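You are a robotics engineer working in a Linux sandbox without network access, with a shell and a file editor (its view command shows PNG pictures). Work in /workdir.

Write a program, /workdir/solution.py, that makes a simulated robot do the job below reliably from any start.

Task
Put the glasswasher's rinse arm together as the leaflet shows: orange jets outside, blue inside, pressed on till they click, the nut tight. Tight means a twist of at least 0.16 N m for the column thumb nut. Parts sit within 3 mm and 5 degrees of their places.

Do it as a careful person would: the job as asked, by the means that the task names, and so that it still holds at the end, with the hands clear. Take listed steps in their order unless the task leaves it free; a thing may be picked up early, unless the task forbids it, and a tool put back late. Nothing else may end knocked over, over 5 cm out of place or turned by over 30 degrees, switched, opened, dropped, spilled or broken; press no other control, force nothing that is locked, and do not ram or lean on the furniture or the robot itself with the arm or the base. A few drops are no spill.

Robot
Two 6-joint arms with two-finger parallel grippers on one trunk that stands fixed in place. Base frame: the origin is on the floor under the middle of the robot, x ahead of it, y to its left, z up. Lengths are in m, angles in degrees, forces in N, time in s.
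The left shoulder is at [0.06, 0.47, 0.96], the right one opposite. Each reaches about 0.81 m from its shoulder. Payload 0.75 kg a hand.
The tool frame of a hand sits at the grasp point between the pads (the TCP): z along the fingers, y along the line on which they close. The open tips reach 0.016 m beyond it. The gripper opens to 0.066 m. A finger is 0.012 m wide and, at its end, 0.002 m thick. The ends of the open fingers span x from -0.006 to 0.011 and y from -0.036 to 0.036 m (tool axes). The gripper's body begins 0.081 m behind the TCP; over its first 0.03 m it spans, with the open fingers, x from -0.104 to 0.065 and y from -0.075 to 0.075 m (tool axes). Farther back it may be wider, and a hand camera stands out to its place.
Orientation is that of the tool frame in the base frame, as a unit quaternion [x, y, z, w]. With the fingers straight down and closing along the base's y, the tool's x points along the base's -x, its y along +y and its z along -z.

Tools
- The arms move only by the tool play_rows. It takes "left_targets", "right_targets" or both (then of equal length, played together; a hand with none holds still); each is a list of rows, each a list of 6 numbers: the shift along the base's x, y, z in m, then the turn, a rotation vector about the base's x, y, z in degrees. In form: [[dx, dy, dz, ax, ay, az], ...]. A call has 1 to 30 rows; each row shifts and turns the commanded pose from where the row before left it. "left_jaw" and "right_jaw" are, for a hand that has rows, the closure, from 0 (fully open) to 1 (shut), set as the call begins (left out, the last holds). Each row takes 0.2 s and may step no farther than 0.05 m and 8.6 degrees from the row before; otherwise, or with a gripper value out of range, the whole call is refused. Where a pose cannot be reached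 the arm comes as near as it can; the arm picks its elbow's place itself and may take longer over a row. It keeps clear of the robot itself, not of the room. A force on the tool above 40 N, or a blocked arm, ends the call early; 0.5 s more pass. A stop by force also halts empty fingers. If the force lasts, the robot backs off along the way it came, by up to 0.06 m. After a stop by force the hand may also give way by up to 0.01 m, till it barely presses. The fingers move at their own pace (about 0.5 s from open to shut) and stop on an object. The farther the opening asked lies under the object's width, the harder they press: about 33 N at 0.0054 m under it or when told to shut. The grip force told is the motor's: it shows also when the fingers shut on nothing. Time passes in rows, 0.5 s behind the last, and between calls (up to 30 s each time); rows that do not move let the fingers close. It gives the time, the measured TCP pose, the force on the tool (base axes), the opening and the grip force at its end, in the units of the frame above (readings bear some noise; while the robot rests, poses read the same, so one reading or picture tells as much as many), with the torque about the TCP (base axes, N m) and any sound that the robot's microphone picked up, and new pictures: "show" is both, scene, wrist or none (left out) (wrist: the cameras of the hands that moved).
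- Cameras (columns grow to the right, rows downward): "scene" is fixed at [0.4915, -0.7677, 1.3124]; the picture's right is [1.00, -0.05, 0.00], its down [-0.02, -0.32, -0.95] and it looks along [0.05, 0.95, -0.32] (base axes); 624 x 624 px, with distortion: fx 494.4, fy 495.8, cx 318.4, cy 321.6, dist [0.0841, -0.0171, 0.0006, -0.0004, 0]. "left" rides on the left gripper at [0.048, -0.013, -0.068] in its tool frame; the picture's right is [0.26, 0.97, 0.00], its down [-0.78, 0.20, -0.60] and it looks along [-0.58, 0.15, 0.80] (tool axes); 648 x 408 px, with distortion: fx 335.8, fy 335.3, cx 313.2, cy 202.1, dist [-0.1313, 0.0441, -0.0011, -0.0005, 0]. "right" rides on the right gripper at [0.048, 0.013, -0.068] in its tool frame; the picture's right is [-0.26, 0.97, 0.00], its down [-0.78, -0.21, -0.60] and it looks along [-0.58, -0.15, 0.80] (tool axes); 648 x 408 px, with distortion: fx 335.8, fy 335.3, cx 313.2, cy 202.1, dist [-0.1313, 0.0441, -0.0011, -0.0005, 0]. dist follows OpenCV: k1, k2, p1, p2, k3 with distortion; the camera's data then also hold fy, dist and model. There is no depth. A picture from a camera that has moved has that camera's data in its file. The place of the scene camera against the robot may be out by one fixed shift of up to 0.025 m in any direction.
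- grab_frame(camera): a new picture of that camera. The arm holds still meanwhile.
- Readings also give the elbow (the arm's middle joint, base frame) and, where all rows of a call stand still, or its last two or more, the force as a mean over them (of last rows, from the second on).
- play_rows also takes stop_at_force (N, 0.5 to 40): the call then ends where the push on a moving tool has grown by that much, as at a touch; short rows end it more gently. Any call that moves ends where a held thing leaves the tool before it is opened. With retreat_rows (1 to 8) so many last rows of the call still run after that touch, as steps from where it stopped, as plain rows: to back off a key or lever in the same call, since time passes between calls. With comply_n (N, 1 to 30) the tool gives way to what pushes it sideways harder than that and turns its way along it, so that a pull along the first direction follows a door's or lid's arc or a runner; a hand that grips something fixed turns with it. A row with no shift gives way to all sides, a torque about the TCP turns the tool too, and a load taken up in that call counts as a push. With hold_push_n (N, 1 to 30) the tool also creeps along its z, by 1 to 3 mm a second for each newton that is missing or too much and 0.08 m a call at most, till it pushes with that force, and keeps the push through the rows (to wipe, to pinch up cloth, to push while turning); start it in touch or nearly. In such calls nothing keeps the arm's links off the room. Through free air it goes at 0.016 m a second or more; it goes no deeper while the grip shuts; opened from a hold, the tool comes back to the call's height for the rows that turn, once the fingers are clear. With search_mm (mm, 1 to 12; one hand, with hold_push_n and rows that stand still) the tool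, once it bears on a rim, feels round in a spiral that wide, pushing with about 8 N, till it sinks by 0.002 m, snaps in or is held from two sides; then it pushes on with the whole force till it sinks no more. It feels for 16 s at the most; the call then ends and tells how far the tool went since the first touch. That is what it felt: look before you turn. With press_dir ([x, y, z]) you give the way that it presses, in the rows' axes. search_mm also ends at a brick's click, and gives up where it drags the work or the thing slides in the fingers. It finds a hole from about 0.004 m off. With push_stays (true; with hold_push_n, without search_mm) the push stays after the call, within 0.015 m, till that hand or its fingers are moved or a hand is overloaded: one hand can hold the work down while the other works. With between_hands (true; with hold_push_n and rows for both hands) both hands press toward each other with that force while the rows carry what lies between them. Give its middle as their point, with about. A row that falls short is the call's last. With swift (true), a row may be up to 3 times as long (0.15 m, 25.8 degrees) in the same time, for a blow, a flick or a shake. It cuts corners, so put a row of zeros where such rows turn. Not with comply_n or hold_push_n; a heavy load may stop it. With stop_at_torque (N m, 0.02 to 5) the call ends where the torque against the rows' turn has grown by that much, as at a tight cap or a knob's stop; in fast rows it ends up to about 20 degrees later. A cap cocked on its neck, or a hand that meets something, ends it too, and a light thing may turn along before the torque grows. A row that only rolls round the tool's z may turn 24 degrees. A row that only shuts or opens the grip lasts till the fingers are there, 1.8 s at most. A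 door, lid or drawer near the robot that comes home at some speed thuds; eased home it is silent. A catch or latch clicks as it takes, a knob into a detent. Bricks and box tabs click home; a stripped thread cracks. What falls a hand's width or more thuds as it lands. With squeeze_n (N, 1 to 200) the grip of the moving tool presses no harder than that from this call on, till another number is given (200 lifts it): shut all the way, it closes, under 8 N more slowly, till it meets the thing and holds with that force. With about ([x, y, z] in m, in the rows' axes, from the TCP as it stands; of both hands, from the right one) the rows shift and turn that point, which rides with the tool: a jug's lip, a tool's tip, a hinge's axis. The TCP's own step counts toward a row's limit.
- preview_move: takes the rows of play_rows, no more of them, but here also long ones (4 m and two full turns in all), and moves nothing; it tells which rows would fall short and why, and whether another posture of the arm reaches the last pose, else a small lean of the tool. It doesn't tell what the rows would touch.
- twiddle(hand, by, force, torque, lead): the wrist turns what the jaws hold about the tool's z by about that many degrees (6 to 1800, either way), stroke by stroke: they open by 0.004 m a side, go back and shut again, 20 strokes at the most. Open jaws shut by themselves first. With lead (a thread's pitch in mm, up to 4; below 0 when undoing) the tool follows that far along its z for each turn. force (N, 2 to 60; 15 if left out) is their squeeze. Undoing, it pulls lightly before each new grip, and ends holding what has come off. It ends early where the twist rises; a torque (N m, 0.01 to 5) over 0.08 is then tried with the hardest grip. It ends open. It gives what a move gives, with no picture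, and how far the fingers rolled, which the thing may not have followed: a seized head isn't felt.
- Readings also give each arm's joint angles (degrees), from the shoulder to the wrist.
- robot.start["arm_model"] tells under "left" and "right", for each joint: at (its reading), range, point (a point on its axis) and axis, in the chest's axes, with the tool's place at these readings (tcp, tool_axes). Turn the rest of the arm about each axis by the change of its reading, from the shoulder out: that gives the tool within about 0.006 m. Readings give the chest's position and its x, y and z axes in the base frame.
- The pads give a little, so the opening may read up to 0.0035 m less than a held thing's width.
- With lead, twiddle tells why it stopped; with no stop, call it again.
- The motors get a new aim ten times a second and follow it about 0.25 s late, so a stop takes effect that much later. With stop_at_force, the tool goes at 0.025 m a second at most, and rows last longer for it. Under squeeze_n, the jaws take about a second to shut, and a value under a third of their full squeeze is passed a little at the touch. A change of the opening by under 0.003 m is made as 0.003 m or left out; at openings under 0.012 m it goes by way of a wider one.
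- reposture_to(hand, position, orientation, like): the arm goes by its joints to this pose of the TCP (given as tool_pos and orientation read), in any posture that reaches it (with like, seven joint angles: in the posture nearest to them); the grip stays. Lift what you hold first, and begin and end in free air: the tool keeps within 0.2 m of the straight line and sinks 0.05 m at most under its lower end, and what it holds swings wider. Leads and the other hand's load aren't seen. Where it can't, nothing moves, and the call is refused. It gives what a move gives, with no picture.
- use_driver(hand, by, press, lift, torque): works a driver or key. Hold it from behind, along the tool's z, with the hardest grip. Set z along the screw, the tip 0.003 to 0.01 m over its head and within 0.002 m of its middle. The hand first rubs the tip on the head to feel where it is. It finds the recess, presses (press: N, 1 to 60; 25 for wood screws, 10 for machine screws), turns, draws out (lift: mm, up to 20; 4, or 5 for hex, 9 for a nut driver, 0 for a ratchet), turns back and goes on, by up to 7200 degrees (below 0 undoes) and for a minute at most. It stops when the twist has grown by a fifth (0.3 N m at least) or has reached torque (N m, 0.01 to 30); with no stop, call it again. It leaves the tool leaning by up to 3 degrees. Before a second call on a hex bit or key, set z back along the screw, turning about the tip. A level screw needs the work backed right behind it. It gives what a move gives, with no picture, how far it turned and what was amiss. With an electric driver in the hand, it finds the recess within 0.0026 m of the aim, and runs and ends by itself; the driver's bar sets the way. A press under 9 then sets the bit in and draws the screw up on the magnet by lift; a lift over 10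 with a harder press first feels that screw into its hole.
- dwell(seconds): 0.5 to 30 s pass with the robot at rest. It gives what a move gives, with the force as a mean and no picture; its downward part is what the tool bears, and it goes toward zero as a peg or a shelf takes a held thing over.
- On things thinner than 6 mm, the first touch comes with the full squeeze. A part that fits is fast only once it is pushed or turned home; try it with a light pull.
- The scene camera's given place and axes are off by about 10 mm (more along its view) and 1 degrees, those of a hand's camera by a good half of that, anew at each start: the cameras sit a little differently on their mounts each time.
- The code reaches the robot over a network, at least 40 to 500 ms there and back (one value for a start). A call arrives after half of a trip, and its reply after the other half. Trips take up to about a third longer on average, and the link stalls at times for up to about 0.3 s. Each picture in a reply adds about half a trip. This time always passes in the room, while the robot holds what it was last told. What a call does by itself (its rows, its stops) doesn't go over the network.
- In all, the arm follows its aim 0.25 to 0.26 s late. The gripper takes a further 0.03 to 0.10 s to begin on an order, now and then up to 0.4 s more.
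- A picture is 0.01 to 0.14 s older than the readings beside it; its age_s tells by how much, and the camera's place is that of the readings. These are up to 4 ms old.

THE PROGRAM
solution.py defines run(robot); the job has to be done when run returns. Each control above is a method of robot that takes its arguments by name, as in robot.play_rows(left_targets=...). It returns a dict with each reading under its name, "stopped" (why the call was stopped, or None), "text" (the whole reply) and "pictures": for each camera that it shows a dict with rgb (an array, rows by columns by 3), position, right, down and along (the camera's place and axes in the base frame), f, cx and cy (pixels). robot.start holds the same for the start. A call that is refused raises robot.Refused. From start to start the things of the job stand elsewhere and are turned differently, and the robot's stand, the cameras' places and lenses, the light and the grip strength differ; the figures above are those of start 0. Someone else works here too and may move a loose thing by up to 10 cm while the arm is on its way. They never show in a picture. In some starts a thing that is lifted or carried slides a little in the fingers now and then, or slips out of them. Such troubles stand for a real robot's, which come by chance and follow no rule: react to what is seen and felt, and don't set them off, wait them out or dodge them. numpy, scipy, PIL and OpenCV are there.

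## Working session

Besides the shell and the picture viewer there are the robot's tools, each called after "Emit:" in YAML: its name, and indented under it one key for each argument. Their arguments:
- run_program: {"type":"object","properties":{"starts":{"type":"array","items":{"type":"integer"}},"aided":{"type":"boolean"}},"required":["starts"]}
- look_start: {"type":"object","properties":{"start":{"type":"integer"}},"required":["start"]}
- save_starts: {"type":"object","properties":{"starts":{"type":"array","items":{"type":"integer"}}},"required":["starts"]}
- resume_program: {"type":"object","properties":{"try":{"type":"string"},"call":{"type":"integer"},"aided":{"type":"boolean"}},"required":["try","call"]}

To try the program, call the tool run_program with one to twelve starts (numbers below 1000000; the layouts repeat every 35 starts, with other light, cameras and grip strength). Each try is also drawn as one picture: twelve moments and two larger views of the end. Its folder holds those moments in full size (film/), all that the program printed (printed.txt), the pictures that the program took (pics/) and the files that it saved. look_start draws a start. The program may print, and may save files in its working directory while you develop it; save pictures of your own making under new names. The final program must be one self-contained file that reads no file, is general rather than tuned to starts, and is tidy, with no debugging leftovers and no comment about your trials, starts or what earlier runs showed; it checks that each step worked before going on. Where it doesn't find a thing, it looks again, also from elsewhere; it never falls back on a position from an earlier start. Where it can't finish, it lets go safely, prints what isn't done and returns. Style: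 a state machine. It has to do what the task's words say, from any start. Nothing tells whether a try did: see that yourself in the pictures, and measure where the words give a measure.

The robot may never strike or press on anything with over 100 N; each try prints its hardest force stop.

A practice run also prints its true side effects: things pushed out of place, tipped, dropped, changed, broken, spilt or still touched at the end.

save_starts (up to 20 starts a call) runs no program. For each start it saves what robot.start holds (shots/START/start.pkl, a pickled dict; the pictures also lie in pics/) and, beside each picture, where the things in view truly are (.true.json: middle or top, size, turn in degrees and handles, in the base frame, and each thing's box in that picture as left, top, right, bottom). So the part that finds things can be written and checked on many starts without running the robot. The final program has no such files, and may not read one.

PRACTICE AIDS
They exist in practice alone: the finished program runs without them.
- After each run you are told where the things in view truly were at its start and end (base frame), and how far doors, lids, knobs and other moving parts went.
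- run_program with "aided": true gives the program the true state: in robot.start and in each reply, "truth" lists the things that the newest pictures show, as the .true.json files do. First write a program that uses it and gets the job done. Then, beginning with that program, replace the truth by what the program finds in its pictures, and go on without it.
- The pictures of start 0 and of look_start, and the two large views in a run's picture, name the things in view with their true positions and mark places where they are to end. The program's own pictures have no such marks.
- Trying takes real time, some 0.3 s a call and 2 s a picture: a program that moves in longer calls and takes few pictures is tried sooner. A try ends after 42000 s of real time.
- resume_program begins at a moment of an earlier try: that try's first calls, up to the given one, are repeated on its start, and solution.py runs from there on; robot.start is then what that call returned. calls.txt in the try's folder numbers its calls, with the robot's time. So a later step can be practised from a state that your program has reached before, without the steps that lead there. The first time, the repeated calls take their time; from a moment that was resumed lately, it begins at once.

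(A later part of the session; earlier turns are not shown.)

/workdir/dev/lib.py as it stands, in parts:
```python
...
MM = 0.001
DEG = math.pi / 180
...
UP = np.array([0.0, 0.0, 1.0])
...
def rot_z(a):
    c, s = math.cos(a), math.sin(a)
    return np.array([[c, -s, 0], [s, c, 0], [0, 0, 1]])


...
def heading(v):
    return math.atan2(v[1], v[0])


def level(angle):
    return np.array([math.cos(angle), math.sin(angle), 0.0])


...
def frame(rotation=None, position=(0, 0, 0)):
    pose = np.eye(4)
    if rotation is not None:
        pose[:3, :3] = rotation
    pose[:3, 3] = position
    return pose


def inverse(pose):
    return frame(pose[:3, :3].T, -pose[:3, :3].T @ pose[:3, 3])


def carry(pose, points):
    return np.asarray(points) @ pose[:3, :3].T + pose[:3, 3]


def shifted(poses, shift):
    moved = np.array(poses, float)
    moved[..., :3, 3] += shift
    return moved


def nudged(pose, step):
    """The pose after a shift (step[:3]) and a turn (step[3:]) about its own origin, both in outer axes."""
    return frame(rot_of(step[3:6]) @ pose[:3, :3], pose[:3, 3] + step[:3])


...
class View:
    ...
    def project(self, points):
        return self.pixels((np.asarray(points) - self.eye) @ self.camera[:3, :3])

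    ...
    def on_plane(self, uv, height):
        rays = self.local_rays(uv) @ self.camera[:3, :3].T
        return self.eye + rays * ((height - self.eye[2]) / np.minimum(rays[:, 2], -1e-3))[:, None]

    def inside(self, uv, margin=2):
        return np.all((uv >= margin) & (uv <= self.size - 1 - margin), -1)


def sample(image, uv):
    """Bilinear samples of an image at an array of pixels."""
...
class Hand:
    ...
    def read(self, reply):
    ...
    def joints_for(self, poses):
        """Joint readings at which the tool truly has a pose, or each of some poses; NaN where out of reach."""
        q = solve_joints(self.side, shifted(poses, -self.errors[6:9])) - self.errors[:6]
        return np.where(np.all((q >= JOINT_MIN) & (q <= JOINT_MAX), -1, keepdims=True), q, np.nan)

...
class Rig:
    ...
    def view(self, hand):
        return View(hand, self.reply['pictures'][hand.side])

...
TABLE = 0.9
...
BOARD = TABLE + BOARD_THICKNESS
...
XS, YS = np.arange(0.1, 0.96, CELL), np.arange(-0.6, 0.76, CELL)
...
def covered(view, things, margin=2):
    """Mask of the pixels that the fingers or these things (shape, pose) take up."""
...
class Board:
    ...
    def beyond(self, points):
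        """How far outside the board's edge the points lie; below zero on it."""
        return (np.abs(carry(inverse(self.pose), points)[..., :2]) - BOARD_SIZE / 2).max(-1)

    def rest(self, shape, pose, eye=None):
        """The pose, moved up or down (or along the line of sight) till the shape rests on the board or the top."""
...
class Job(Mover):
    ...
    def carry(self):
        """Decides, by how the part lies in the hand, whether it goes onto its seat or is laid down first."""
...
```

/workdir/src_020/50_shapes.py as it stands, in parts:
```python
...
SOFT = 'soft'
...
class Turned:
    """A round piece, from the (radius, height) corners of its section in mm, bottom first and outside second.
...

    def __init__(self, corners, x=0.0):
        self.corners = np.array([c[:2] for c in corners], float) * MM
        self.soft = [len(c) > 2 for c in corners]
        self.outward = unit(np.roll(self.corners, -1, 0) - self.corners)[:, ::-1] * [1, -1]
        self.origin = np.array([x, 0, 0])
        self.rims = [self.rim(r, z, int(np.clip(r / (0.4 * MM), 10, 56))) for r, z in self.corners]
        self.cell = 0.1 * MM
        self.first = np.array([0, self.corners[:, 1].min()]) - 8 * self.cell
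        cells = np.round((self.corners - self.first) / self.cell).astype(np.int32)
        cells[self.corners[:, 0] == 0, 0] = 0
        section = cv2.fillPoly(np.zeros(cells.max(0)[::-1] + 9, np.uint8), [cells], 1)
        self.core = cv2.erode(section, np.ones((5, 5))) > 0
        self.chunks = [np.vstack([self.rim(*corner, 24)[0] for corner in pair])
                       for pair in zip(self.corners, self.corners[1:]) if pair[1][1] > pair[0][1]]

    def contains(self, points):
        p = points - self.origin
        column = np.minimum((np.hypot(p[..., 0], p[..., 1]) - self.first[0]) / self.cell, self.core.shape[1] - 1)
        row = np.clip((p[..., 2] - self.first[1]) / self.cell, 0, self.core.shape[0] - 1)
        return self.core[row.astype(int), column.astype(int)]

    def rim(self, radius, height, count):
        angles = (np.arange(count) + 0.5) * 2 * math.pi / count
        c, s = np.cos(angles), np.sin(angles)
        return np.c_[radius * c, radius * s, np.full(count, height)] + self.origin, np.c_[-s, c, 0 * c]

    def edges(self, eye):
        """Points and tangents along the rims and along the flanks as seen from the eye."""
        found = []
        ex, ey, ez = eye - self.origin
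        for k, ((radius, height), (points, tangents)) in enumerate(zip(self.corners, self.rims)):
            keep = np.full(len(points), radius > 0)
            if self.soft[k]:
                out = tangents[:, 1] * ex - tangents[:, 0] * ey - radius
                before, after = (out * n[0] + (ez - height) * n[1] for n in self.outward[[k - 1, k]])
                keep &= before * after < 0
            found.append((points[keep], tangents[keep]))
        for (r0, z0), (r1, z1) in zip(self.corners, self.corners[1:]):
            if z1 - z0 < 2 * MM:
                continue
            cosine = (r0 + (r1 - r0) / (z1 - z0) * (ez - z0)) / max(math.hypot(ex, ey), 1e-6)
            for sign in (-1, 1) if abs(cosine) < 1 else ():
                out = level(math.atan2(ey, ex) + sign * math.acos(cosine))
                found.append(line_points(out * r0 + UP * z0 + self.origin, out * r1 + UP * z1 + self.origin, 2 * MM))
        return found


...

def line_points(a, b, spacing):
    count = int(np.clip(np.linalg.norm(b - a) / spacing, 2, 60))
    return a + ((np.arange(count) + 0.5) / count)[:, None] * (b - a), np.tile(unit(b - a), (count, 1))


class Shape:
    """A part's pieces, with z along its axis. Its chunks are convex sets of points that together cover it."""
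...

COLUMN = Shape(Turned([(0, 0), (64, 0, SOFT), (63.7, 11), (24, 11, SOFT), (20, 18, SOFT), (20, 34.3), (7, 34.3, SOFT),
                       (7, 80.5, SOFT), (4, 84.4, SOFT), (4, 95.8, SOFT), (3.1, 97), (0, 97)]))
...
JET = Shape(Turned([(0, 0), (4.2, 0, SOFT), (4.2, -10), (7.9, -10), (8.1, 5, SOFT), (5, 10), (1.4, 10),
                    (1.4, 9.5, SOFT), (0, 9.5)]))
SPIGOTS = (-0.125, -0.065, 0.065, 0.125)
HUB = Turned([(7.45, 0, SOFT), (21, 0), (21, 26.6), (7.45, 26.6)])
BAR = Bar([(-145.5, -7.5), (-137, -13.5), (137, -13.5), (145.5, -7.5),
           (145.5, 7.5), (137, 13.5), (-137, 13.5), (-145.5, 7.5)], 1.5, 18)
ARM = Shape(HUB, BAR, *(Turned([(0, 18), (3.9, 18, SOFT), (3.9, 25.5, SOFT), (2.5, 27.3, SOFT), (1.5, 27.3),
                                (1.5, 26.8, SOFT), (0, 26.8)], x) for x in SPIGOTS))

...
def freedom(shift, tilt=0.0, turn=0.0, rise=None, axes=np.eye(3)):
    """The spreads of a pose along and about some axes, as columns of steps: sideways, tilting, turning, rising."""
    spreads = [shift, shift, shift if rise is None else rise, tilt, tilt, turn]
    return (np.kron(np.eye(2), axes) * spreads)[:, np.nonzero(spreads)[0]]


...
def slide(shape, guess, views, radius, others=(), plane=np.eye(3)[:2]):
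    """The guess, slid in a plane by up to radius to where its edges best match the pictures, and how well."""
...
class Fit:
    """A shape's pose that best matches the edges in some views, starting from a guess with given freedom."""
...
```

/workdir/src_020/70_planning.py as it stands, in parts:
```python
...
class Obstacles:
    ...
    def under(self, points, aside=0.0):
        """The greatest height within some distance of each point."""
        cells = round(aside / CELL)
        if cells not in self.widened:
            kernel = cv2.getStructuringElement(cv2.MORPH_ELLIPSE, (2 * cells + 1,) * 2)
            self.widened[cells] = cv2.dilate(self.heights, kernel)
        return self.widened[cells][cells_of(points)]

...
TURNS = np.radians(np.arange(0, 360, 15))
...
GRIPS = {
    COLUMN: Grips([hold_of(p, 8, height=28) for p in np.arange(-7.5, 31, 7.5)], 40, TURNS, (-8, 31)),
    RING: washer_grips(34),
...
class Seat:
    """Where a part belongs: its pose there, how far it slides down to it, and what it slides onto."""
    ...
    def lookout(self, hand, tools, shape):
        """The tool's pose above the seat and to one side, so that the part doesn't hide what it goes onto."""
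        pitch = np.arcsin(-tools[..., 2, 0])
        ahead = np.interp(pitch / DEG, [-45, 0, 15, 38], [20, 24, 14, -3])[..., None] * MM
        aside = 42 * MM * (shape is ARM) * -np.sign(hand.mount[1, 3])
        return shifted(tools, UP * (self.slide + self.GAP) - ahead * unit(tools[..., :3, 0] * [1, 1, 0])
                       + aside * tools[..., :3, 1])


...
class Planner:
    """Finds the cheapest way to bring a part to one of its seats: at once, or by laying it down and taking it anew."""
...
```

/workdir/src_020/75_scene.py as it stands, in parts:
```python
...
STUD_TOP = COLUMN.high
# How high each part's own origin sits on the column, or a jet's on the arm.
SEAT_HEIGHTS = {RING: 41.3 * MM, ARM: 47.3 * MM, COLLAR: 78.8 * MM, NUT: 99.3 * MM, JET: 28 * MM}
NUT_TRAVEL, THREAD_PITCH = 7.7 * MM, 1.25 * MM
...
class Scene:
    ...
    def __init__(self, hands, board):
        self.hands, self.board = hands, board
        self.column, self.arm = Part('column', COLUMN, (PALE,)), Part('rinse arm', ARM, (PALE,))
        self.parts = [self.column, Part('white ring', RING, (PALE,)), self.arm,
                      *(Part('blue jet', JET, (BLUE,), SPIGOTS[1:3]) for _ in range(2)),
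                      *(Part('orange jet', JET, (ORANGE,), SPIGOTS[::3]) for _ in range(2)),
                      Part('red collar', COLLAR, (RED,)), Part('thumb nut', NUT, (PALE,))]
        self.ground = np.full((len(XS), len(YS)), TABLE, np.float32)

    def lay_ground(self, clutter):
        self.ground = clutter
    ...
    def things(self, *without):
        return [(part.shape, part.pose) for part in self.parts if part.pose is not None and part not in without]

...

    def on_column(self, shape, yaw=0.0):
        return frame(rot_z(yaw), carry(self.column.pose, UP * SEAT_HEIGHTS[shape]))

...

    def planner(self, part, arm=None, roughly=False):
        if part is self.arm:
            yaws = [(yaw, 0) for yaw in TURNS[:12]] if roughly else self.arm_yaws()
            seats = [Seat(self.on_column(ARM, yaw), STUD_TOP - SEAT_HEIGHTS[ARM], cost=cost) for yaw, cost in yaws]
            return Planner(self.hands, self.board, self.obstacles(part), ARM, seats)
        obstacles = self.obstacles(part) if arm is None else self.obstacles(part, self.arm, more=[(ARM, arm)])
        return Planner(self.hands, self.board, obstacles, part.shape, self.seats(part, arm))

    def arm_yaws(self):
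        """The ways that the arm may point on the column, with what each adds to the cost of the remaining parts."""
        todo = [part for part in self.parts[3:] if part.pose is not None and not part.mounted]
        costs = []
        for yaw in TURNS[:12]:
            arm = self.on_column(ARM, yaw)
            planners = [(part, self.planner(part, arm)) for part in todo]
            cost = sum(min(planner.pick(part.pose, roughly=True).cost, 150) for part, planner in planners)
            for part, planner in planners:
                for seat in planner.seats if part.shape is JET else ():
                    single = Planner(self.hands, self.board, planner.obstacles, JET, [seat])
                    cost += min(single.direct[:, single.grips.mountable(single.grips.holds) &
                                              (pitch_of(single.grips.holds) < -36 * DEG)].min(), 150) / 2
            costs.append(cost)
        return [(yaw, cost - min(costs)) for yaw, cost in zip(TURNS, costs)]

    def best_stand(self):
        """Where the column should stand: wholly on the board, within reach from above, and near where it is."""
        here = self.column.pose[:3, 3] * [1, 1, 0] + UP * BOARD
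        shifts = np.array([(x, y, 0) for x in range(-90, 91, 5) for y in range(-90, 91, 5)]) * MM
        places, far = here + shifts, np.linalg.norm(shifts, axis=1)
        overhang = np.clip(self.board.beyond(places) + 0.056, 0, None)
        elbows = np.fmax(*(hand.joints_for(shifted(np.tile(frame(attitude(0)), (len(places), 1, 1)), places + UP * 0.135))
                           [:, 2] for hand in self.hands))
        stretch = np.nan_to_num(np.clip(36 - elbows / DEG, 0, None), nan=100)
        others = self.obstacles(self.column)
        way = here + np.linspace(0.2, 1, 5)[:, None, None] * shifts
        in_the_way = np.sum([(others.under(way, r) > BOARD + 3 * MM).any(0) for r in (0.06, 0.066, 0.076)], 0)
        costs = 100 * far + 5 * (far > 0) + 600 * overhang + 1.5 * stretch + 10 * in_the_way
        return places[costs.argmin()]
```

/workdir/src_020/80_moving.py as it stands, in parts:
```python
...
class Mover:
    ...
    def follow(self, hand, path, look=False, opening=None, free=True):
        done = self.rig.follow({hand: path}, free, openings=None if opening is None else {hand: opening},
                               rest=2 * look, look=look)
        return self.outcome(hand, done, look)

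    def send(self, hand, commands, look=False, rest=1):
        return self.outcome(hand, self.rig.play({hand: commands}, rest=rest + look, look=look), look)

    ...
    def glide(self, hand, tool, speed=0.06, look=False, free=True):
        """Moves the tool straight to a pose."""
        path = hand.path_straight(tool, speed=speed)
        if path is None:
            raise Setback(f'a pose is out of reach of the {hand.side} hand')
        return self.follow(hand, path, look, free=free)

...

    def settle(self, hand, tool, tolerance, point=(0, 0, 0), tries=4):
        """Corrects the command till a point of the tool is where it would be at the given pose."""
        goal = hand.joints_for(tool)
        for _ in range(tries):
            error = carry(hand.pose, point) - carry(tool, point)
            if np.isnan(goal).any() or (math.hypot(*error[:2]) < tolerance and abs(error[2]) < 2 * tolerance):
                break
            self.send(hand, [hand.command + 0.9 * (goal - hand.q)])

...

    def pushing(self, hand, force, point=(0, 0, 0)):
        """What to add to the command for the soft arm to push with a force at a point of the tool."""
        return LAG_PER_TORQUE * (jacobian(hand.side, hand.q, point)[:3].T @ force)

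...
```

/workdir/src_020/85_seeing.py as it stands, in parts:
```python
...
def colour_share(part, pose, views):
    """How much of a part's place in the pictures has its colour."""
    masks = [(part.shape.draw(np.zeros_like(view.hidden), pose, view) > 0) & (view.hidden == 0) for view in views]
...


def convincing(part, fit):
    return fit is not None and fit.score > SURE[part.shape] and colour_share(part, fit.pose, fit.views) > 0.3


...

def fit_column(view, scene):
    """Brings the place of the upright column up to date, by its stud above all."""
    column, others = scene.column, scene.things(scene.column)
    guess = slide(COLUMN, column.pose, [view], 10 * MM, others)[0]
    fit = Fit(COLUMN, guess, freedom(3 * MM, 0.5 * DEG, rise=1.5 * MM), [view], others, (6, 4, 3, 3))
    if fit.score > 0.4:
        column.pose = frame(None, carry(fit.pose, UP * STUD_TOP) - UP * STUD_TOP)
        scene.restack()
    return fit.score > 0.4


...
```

View /workdir/dev/m.png

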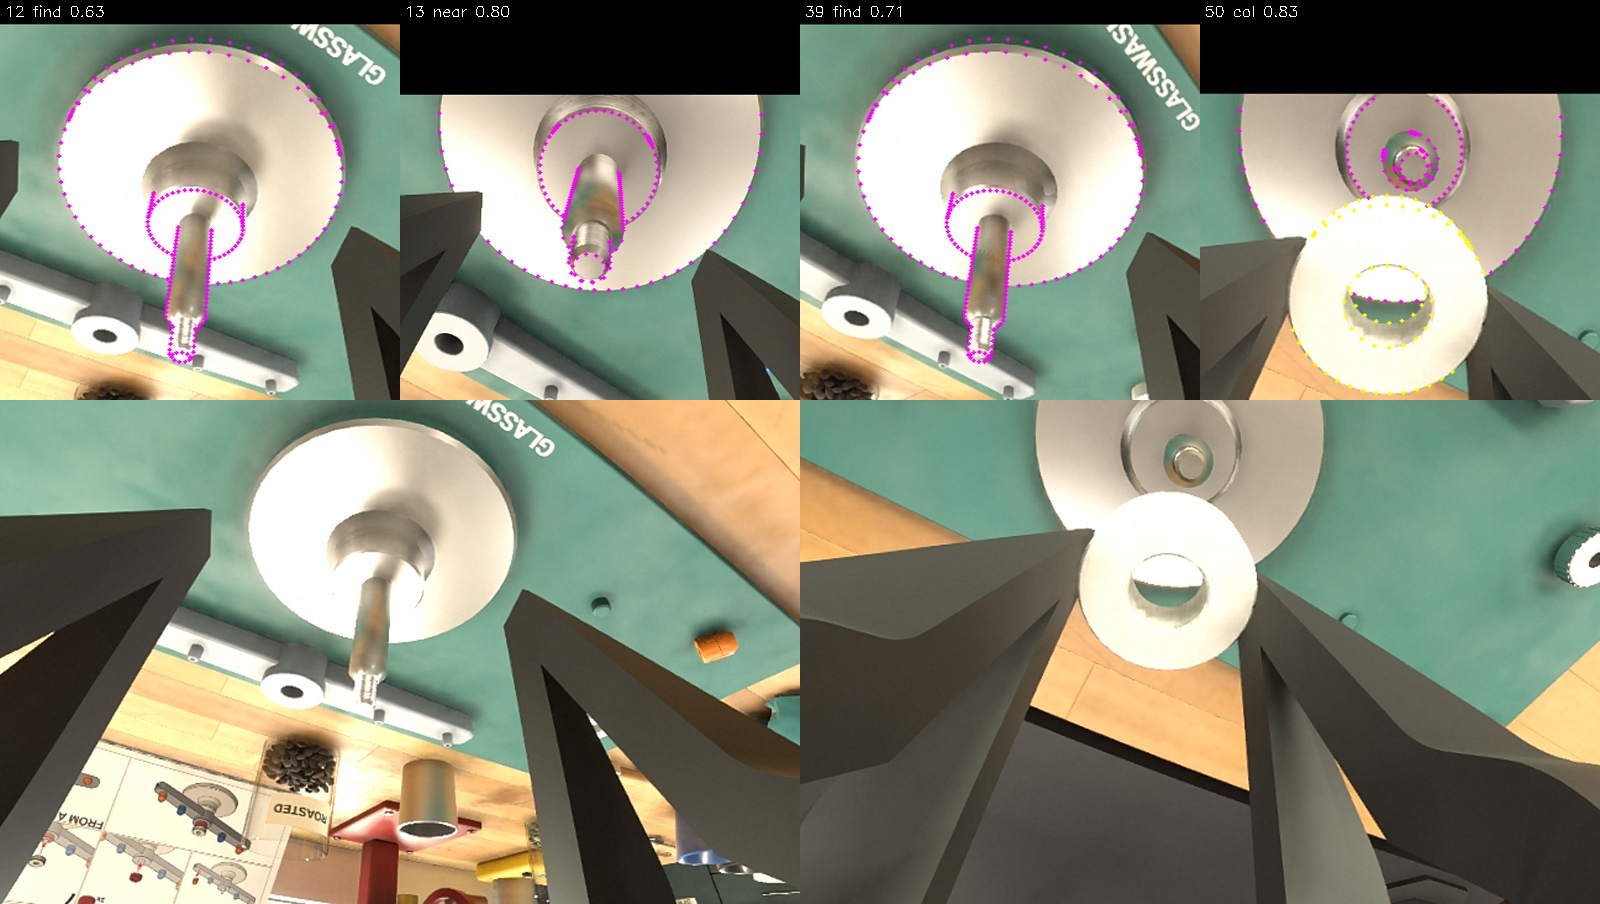

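```bash
cd /workdir && python - <<'E'
import re
def sub(path, old, new, count=1):
    s=open(path).read()
    assert s.count(old)>=1, (path, old[:60])
    open(path,'w').write(s.replace(old,new) if count==0 else s.replace(old,new,count))
# ---- shapes
p='src/50_shapes.py'
sub(p,"def __init__(self, corners, x=0.0):","def __init__(self, corners):")
sub(p,"        self.origin = np.array([x, 0, 0])\n","")
sub(p,"""    def contains(self, points):
        p = points - self.origin
""","""    def contains(self, p):
""")
sub(p,"np.full(count, height)] + self.origin, np.c_","np.full(count, height)], np.c_")
sub(p,"ex, ey, ez = eye - self.origin","ex, ey, ez = eye")
sub(p,"line_points(out * r0 + UP * z0 + self.origin, out * r1 + UP * z1 + self.origin, 2 * MM)","line_points(out * r0 + UP * z0, out * r1 + UP * z1, 2 * MM)")
sub(p,'''def line_points(a, b, spacing):''','''class Placed:
    """A piece at some offset from its shape's origin."""

    def __init__(self, piece, offset):
        self.piece, self.offset = piece, np.array(offset)
        self.chunks = [chunk + offset for chunk in piece.chunks]

    def contains(self, points):
        return self.piece.contains(points - self.offset)

    def edges(self, eye):
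        return [(points + self.offset, tangents) for points, tangents in self.piece.edges(eye - self.offset)]


def line_points(a, b, spacing):''')
sub(p,'''ARM = Shape(HUB, BAR, *(Turned([(0, 18), (3.9, 18, SOFT), (3.9, 25.5, SOFT), (2.5, 27.3, SOFT), (1.5, 27.3),
                                (1.5, 26.8, SOFT), (0, 26.8)], x) for x in SPIGOTS))''','''SPIGOT = Turned([(0, 18), (3.9, 18, SOFT), (3.9, 25.5, SOFT), (2.5, 27.3, SOFT), (1.5, 27.3), (1.5, 26.8, SOFT), (0, 26.8)])
ARM = Shape(HUB, BAR, *(Placed(SPIGOT, (x, 0, 0)) for x in SPIGOTS))''')
sub(p,"Turned([(0, 0), (64, 0, SOFT), (63.7, 11), (24, 11, SOFT)","Turned([(0, 0), (64, 0, SOFT), (63.7, 10), (24, 10, SOFT)")
# ---- planning
p='src/70_planning.py'
sub(p,"np.arange(-7.5, 31, 7.5)], 40, TURNS","np.arange(-7.5, 31, 7.5)], 49.6, TURNS")
sub(p,"[-45, 0, 15, 38], [20, 24, 14, -3]","[-52, -30, 0, 15, 38], [35, 22, 24, 14, -3]")
# ---- scene
p='src/75_scene.py'
sub(p,"JET: 28 * MM}","JET: 28.7 * MM}")
sub(p,'''        self.ground = np.full((len(XS), len(YS)), TABLE, np.float32)
''','''        self.ground = np.full((len(XS), len(YS)), TABLE, np.float32)
        self.yaw = 0.0
''')
s=open(p).read()
a=s.index("    def on_column(self, shape"); b=s.index("    def planner(self, part")
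s=s[:a]+'''    def stack(self):
        """The column and the parts that are mounted on it."""
        return [self.column] + [part for part in self.parts if part.mounted]

    def assembly(self):
        """The stack as one shape, with x along the rinse arm."""
        into = inverse(frame(rot_z(self.yaw), self.column.pose[:3, 3]))
        return Shape(*(Placed(piece, carry(into, part.pose[:3, 3])) for part in self.stack() for piece in part.shape.pieces))

    def seat_of(self, shape, spigot=None, yaw=None):
        """The pose of a part on its seat, with the rinse arm pointing as it does or along a given yaw."""
        offset = [spigot, 0, SEAT_HEIGHTS[ARM] + SEAT_HEIGHTS[JET]] if shape is JET else UP * SEAT_HEIGHTS[shape]
        return frame(rot_z(self.yaw if yaw is None else yaw), self.column.pose[:3, 3]) @ frame(None, offset)

    def mount(self, part, spigot=None):
        """Takes a part as being on its seat."""
        if part is self.arm:
            self.yaw = heading(part.pose[:3, 0])
        part.mounted, part.spigot = True, spigot
        self.restack()

    def restack(self):
        """Moves the mounted parts along with the column and the rinse arm."""
        for part in self.stack()[1:]:
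            run_down = min(NUT_TRAVEL, part.turned / (2 * math.pi) * THREAD_PITCH)
            part.pose = shifted(self.seat_of(part.shape, part.spigot), -UP * run_down)

    def seats(self, part, yaw=None):
        """Where a part may go now, or would with the rinse arm mounted along a given yaw."""
        if part.shape is JET:
            taken = [other.spigot for other in self.stack() if other is not part]
            return [Seat(self.seat_of(JET, x, yaw), ARM.high - SEAT_HEIGHTS[JET] - JET.low, x)
                    for x in part.spigots if x not in taken]
        return [Seat(self.seat_of(part.shape), STUD_TOP - SEAT_HEIGHTS[part.shape] - part.shape.low)]

'''+s[b:]
open(p,'w').write(s)
sub(p,'''    def planner(self, part, arm=None, roughly=False):
        if part is self.arm:
            yaws = [(yaw, 0) for yaw in TURNS[:12]] if roughly else self.arm_yaws()
            seats = [Seat(self.on_column(ARM, yaw), STUD_TOP - SEAT_HEIGHTS[ARM], cost=cost) for yaw, cost in yaws]
            return Planner(self.hands, self.board, self.obstacles(part), ARM, seats)
        obstacles = self.obstacles(part) if arm is None else self.obstacles(part, self.arm, more=[(ARM, arm)])
        return Planner(self.hands, self.board, obstacles, part.shape, self.seats(part, arm))
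''','''    def planner(self, part, yaw=None, roughly=False):
        seats, obstacles = self.seats(part, yaw), self.obstacles(part)
        if part is self.arm:
            yaws = [(yaw, 0) for yaw in TURNS[:12]] if roughly else self.arm_yaws()
            seats = [Seat(self.seat_of(ARM, yaw=yaw), seats[0].slide, cost=cost) for yaw, cost in yaws]
        elif yaw is not None:
            obstacles = self.obstacles(part, self.arm, more=[(ARM, self.seat_of(ARM, yaw=yaw))])
        return Planner(self.hands, self.board, obstacles, part.shape, seats)
''')
sub(p,'''            arm = self.on_column(ARM, yaw)
            planners = [(part, self.planner(part, arm)) for part in todo]
''','''            planners = [(part, self.planner(part, yaw)) for part in todo]
''')
sub(p,'''        """Where the column should stand: wholly on the board, within reach from above, and near where it is."""
        here = self.column.pose[:3, 3] * [1, 1, 0] + UP * BOARD
''','''        """Where the column should stand: on its whole foot, within reach from above, and near where it is."""
        on_board = self.board.beyond(self.column.pose[:3, 3]) < 0.055
        here = self.column.pose[:3, 3] * [1, 1, 0] + UP * (BOARD if on_board else TABLE)
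''')
sub(p,"overhang = np.clip(self.board.beyond(places) + 0.056, 0, None)","overhang = np.clip(self.board.beyond(places) + 0.056 if on_board else 0.066 - self.board.beyond(places), 0, None)")
sub(p,"(others.under(way, r) > BOARD + 3 * MM)","(others.under(way, r) > here[2] + 3 * MM)")
# ---- moving
p='src/80_moving.py'
s=open(p).read()
a=s.index("    def settle(self"); b=s.index("    def pushing(self")
s=s[:a]+'''    def settle(self, hand, tool, tolerance, point=(0, 0, 0), slack=2.5 * MM, tries=4):
        """Corrects the command till a point of the tool is where it would be at a pose, with some slack in height."""
        for _ in range(tries):
            error = carry(hand.pose, point) - carry(tool, point)
            goal = hand.joints_for(shifted(tool, UP * np.clip(error[2], -0.7 * slack, 0.7 * slack)))
            if np.isnan(goal).any() or (math.hypot(*error[:2]) < tolerance and abs(error[2]) < slack):
                break
            self.send(hand, [hand.command + 0.9 * (goal - hand.q)])

    def lower(self, hand, tool, heights, point, stirs=()):
        """Takes a point of the tool down through heights above its place at a pose, till it is held up.

        There it stirs round in circles of the given radii, to get past. Returns the height that it has come to.
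        """
        def reached():
            return (carry(hand.pose, point) - carry(tool, point))[2]

        for height in heights:
            self.glide(hand, shifted(tool, UP * height), 0.025, free=False)
            for radius in stirs:
                if reached() > height + 4 * MM:
                    self.stir(hand, shifted(tool, UP * max(reached() - 12 * MM, -6 * MM)), radius)
            if reached() > height + 4 * MM:
                break
        return reached()

    def stir(self, hand, tool, radius):
        offsets = [0 * UP] + [radius * level(a) for a in np.radians(np.arange(0, 361, 45))] + [0 * UP]
        path = hand.joints_for(np.array([shifted(tool, offset) for offset in offsets]))
        if not np.isnan(path).any():
            self.follow(hand, list(path), free=False)

'''+s[b:]
open(p,'w').write(s)
# ---- seeing
p='src/85_seeing.py'
sub(p,"colour_share(part, fit.pose, fit.views) > 0.3","colour_share(part, fit.pose, fit.views) > 0.2")
s=open(p).read()
a=s.index("def fit_column(")
s=s[:a]+'''def fit_assembly(view, scene, radius=35 * MM):
    """Brings the column's place and the yaw of the rinse arm, which spins on it, up to date."""
    shape, others = scene.assembly(), scene.things(*scene.stack())
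    last = scene.board.rest(COLUMN, frame(rot_z(scene.yaw), scene.column.pose[:3, 3]))
    free = freedom(2 * MM, 0.4 * DEG, 2 * DEG * scene.arm.mounted, 1 * MM)

    def fit_round(pose, sweep, reach):
        turns = np.radians(np.arange(-sweep, sweep + 1, 3)) if scene.arm.mounted else [0]
        guesses = [slide(shape, pose @ frame(rot_z(turn)), [view], reach, others) for turn in turns]
        return Fit(shape, max(guesses, key=lambda guess: guess[1])[0], free, [view], others, (8, 6, 4, 3, 3))

    fit = fit_round(last, 6, 9 * MM)
    if fit.score < 0.55:
        for pose in (last, slide(COLUMN, last, [view], radius, others)[0]):
            fit = max(fit, fit_round(pose, 90, 5 * MM), key=lambda fit: fit.score * fit.count ** 0.3)
    if fit.score < 0.42 or fit.count < 60:
        return False
    scene.column.pose = frame(None, carry(fit.pose, UP * 0.9 * STUD_TOP) - UP * 0.9 * STUD_TOP)
    scene.yaw = heading(fit.pose[:3, 0])
    scene.restack()
    return True


def black_hole(view, point, hidden):
    """The pixel of the small black hole that lies near a point; None if none is seen there."""
    uv, scale = view.project(point), view.focal[0] / np.linalg.norm(point - view.eye)
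    size = 2 * round(8 * MM * scale) + 1
    if not view.inside(uv, 6):
        return None
    light = cv2.getRectSubPix(view.rgb.max(2), (size, size), tuple(uv), patchType=cv2.CV_32F)
    around = cv2.morphologyEx(light, cv2.MORPH_CLOSE, cv2.getStructuringElement(cv2.MORPH_ELLIPSE, (size // 3 | 1,) * 2))
    dark = 1 - (light + 10) / (around + 10)
    offsets = np.dstack(np.meshgrid(*[np.arange(size) - size // 2] * 2))
    near = np.linalg.norm(offsets, axis=2) < 3.5 * MM * scale
    blob = cv2.GaussianBlur(dark, (0, 0), 0.7 * MM * scale) * near
    peak = offsets.reshape(-1, 2)[blob.argmax()]
    within = np.linalg.norm(offsets - peak, axis=2) < 2.2 * MM * scale
    if blob.max() < 0.4 or sample(hidden, uv + offsets[within]).any():
        return None
    weights = np.clip(dark[within] - 0.4 * blob.max(), 0, 0.4 * blob.max())
    return uv + weights @ offsets[within] / weights.sum()


def sight_spigot(view, scene, spigot):
    """Where a jet belongs, by the black holes of the spigots and mounted jets; None if this spigot's isn't seen."""
    arm, taken = scene.arm.pose, [part.spigot for part in scene.stack()]
    hidden = covered(view, [(shape, pose) for shape, pose in scene.things(*scene.stack()) if pose[2, 3] > arm[2, 3]], 0)
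    holes = {x: np.array([x, 0, SEAT_HEIGHTS[JET] + JET.high if x in taken else ARM.high]) for x in SPIGOTS}
    seen = {x: black_hole(view, carry(arm, hole), hidden) for x, hole in holes.items()}
    seen = {x: uv for x, uv in seen.items() if uv is not None}
    if spigot not in seen:
        return None
    free = freedom(1 * MM, 0.3 * DEG, 0.7 * DEG, 1 * MM)

    def misfits(steps):
        pose = nudged(arm, free @ steps)
        return np.r_[np.ravel([view.project(carry(pose, holes[x])) - uv for x, uv in seen.items()]) / 0.5, steps]

    pose = nudged(arm, free @ least_squares(misfits, np.zeros(free.shape[1]), loss='soft_l1').x)
    return view.on_plane([seen[spigot]], carry(pose, holes[spigot])[2])[0] + UP * (SEAT_HEIGHTS[JET] - ARM.high)


def seen_in_place(part, view, scene):
    """Whether a view shows a mounted part where it belongs."""
    others = scene.things(part)
    guess = slide(part.shape, part.pose, [view], 3 * MM, others)[0]
    fit = Fit(part.shape, guess, freedom(1.5 * MM, 2 * DEG, rise=2 * MM), [view], others, (5, 3, 3))
    return fit.score > 0.45 and colour_share(part, fit.pose, [view]) > 0.2

'''
open(p,'w').write(s)
E
grep -n "on_column\|on_arm\|fit_column\|fit_arm" src/*.py dev/*.py | grep -v "dev/lib.py" | cut -c1-150
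```

```text
src/90_job.py:223:        if not (fit_arm if self.part.shape is JET else fit_column)(view, self.scene):
src/90_job.py:236:        tool = aligned(choice.tool, hold, UP, self.scene.on_column(part.shape)[:3, 3])
src/90_job.py:255:            hold, place = hand.load.hold, scene.on_arm(x)[:3, 3]
src/90_job.py:260:            sunk = scene.on_column(ARM)[2, 3] + SEAT_HEIGHTS[JET] - abs(x) * ARM_PLAY - place[2]
src/90_job.py:299:        if not fit_arm(view, scene):
src/90_job.py:320:            tool = frame(axes, self.scene.on_column(NUT)[:3, 3] + 0.8 * peck - axes @ point)
src/90_job.py:393:            if part.shape in (ARM, JET) and not fit_arm(views[-1], scene):
src/90_job.py:412:        fit_column(self.travel(hand, q, look=True, opening=0.05), self.scene)
src/90_job.py:422:            if fit_arm(view, scene):
dev/tplan.py:37:            seat=sc.seats(part)[0] if part.shape is not ARM else Seat(sc.on_column(ARM),0); part.pose=seat.pose; part.mounted=True; pa
dev/trace.py:87:@hook(G, 'fit_column')
dev/trace.py:90:@hook(G, 'fit_arm')
```

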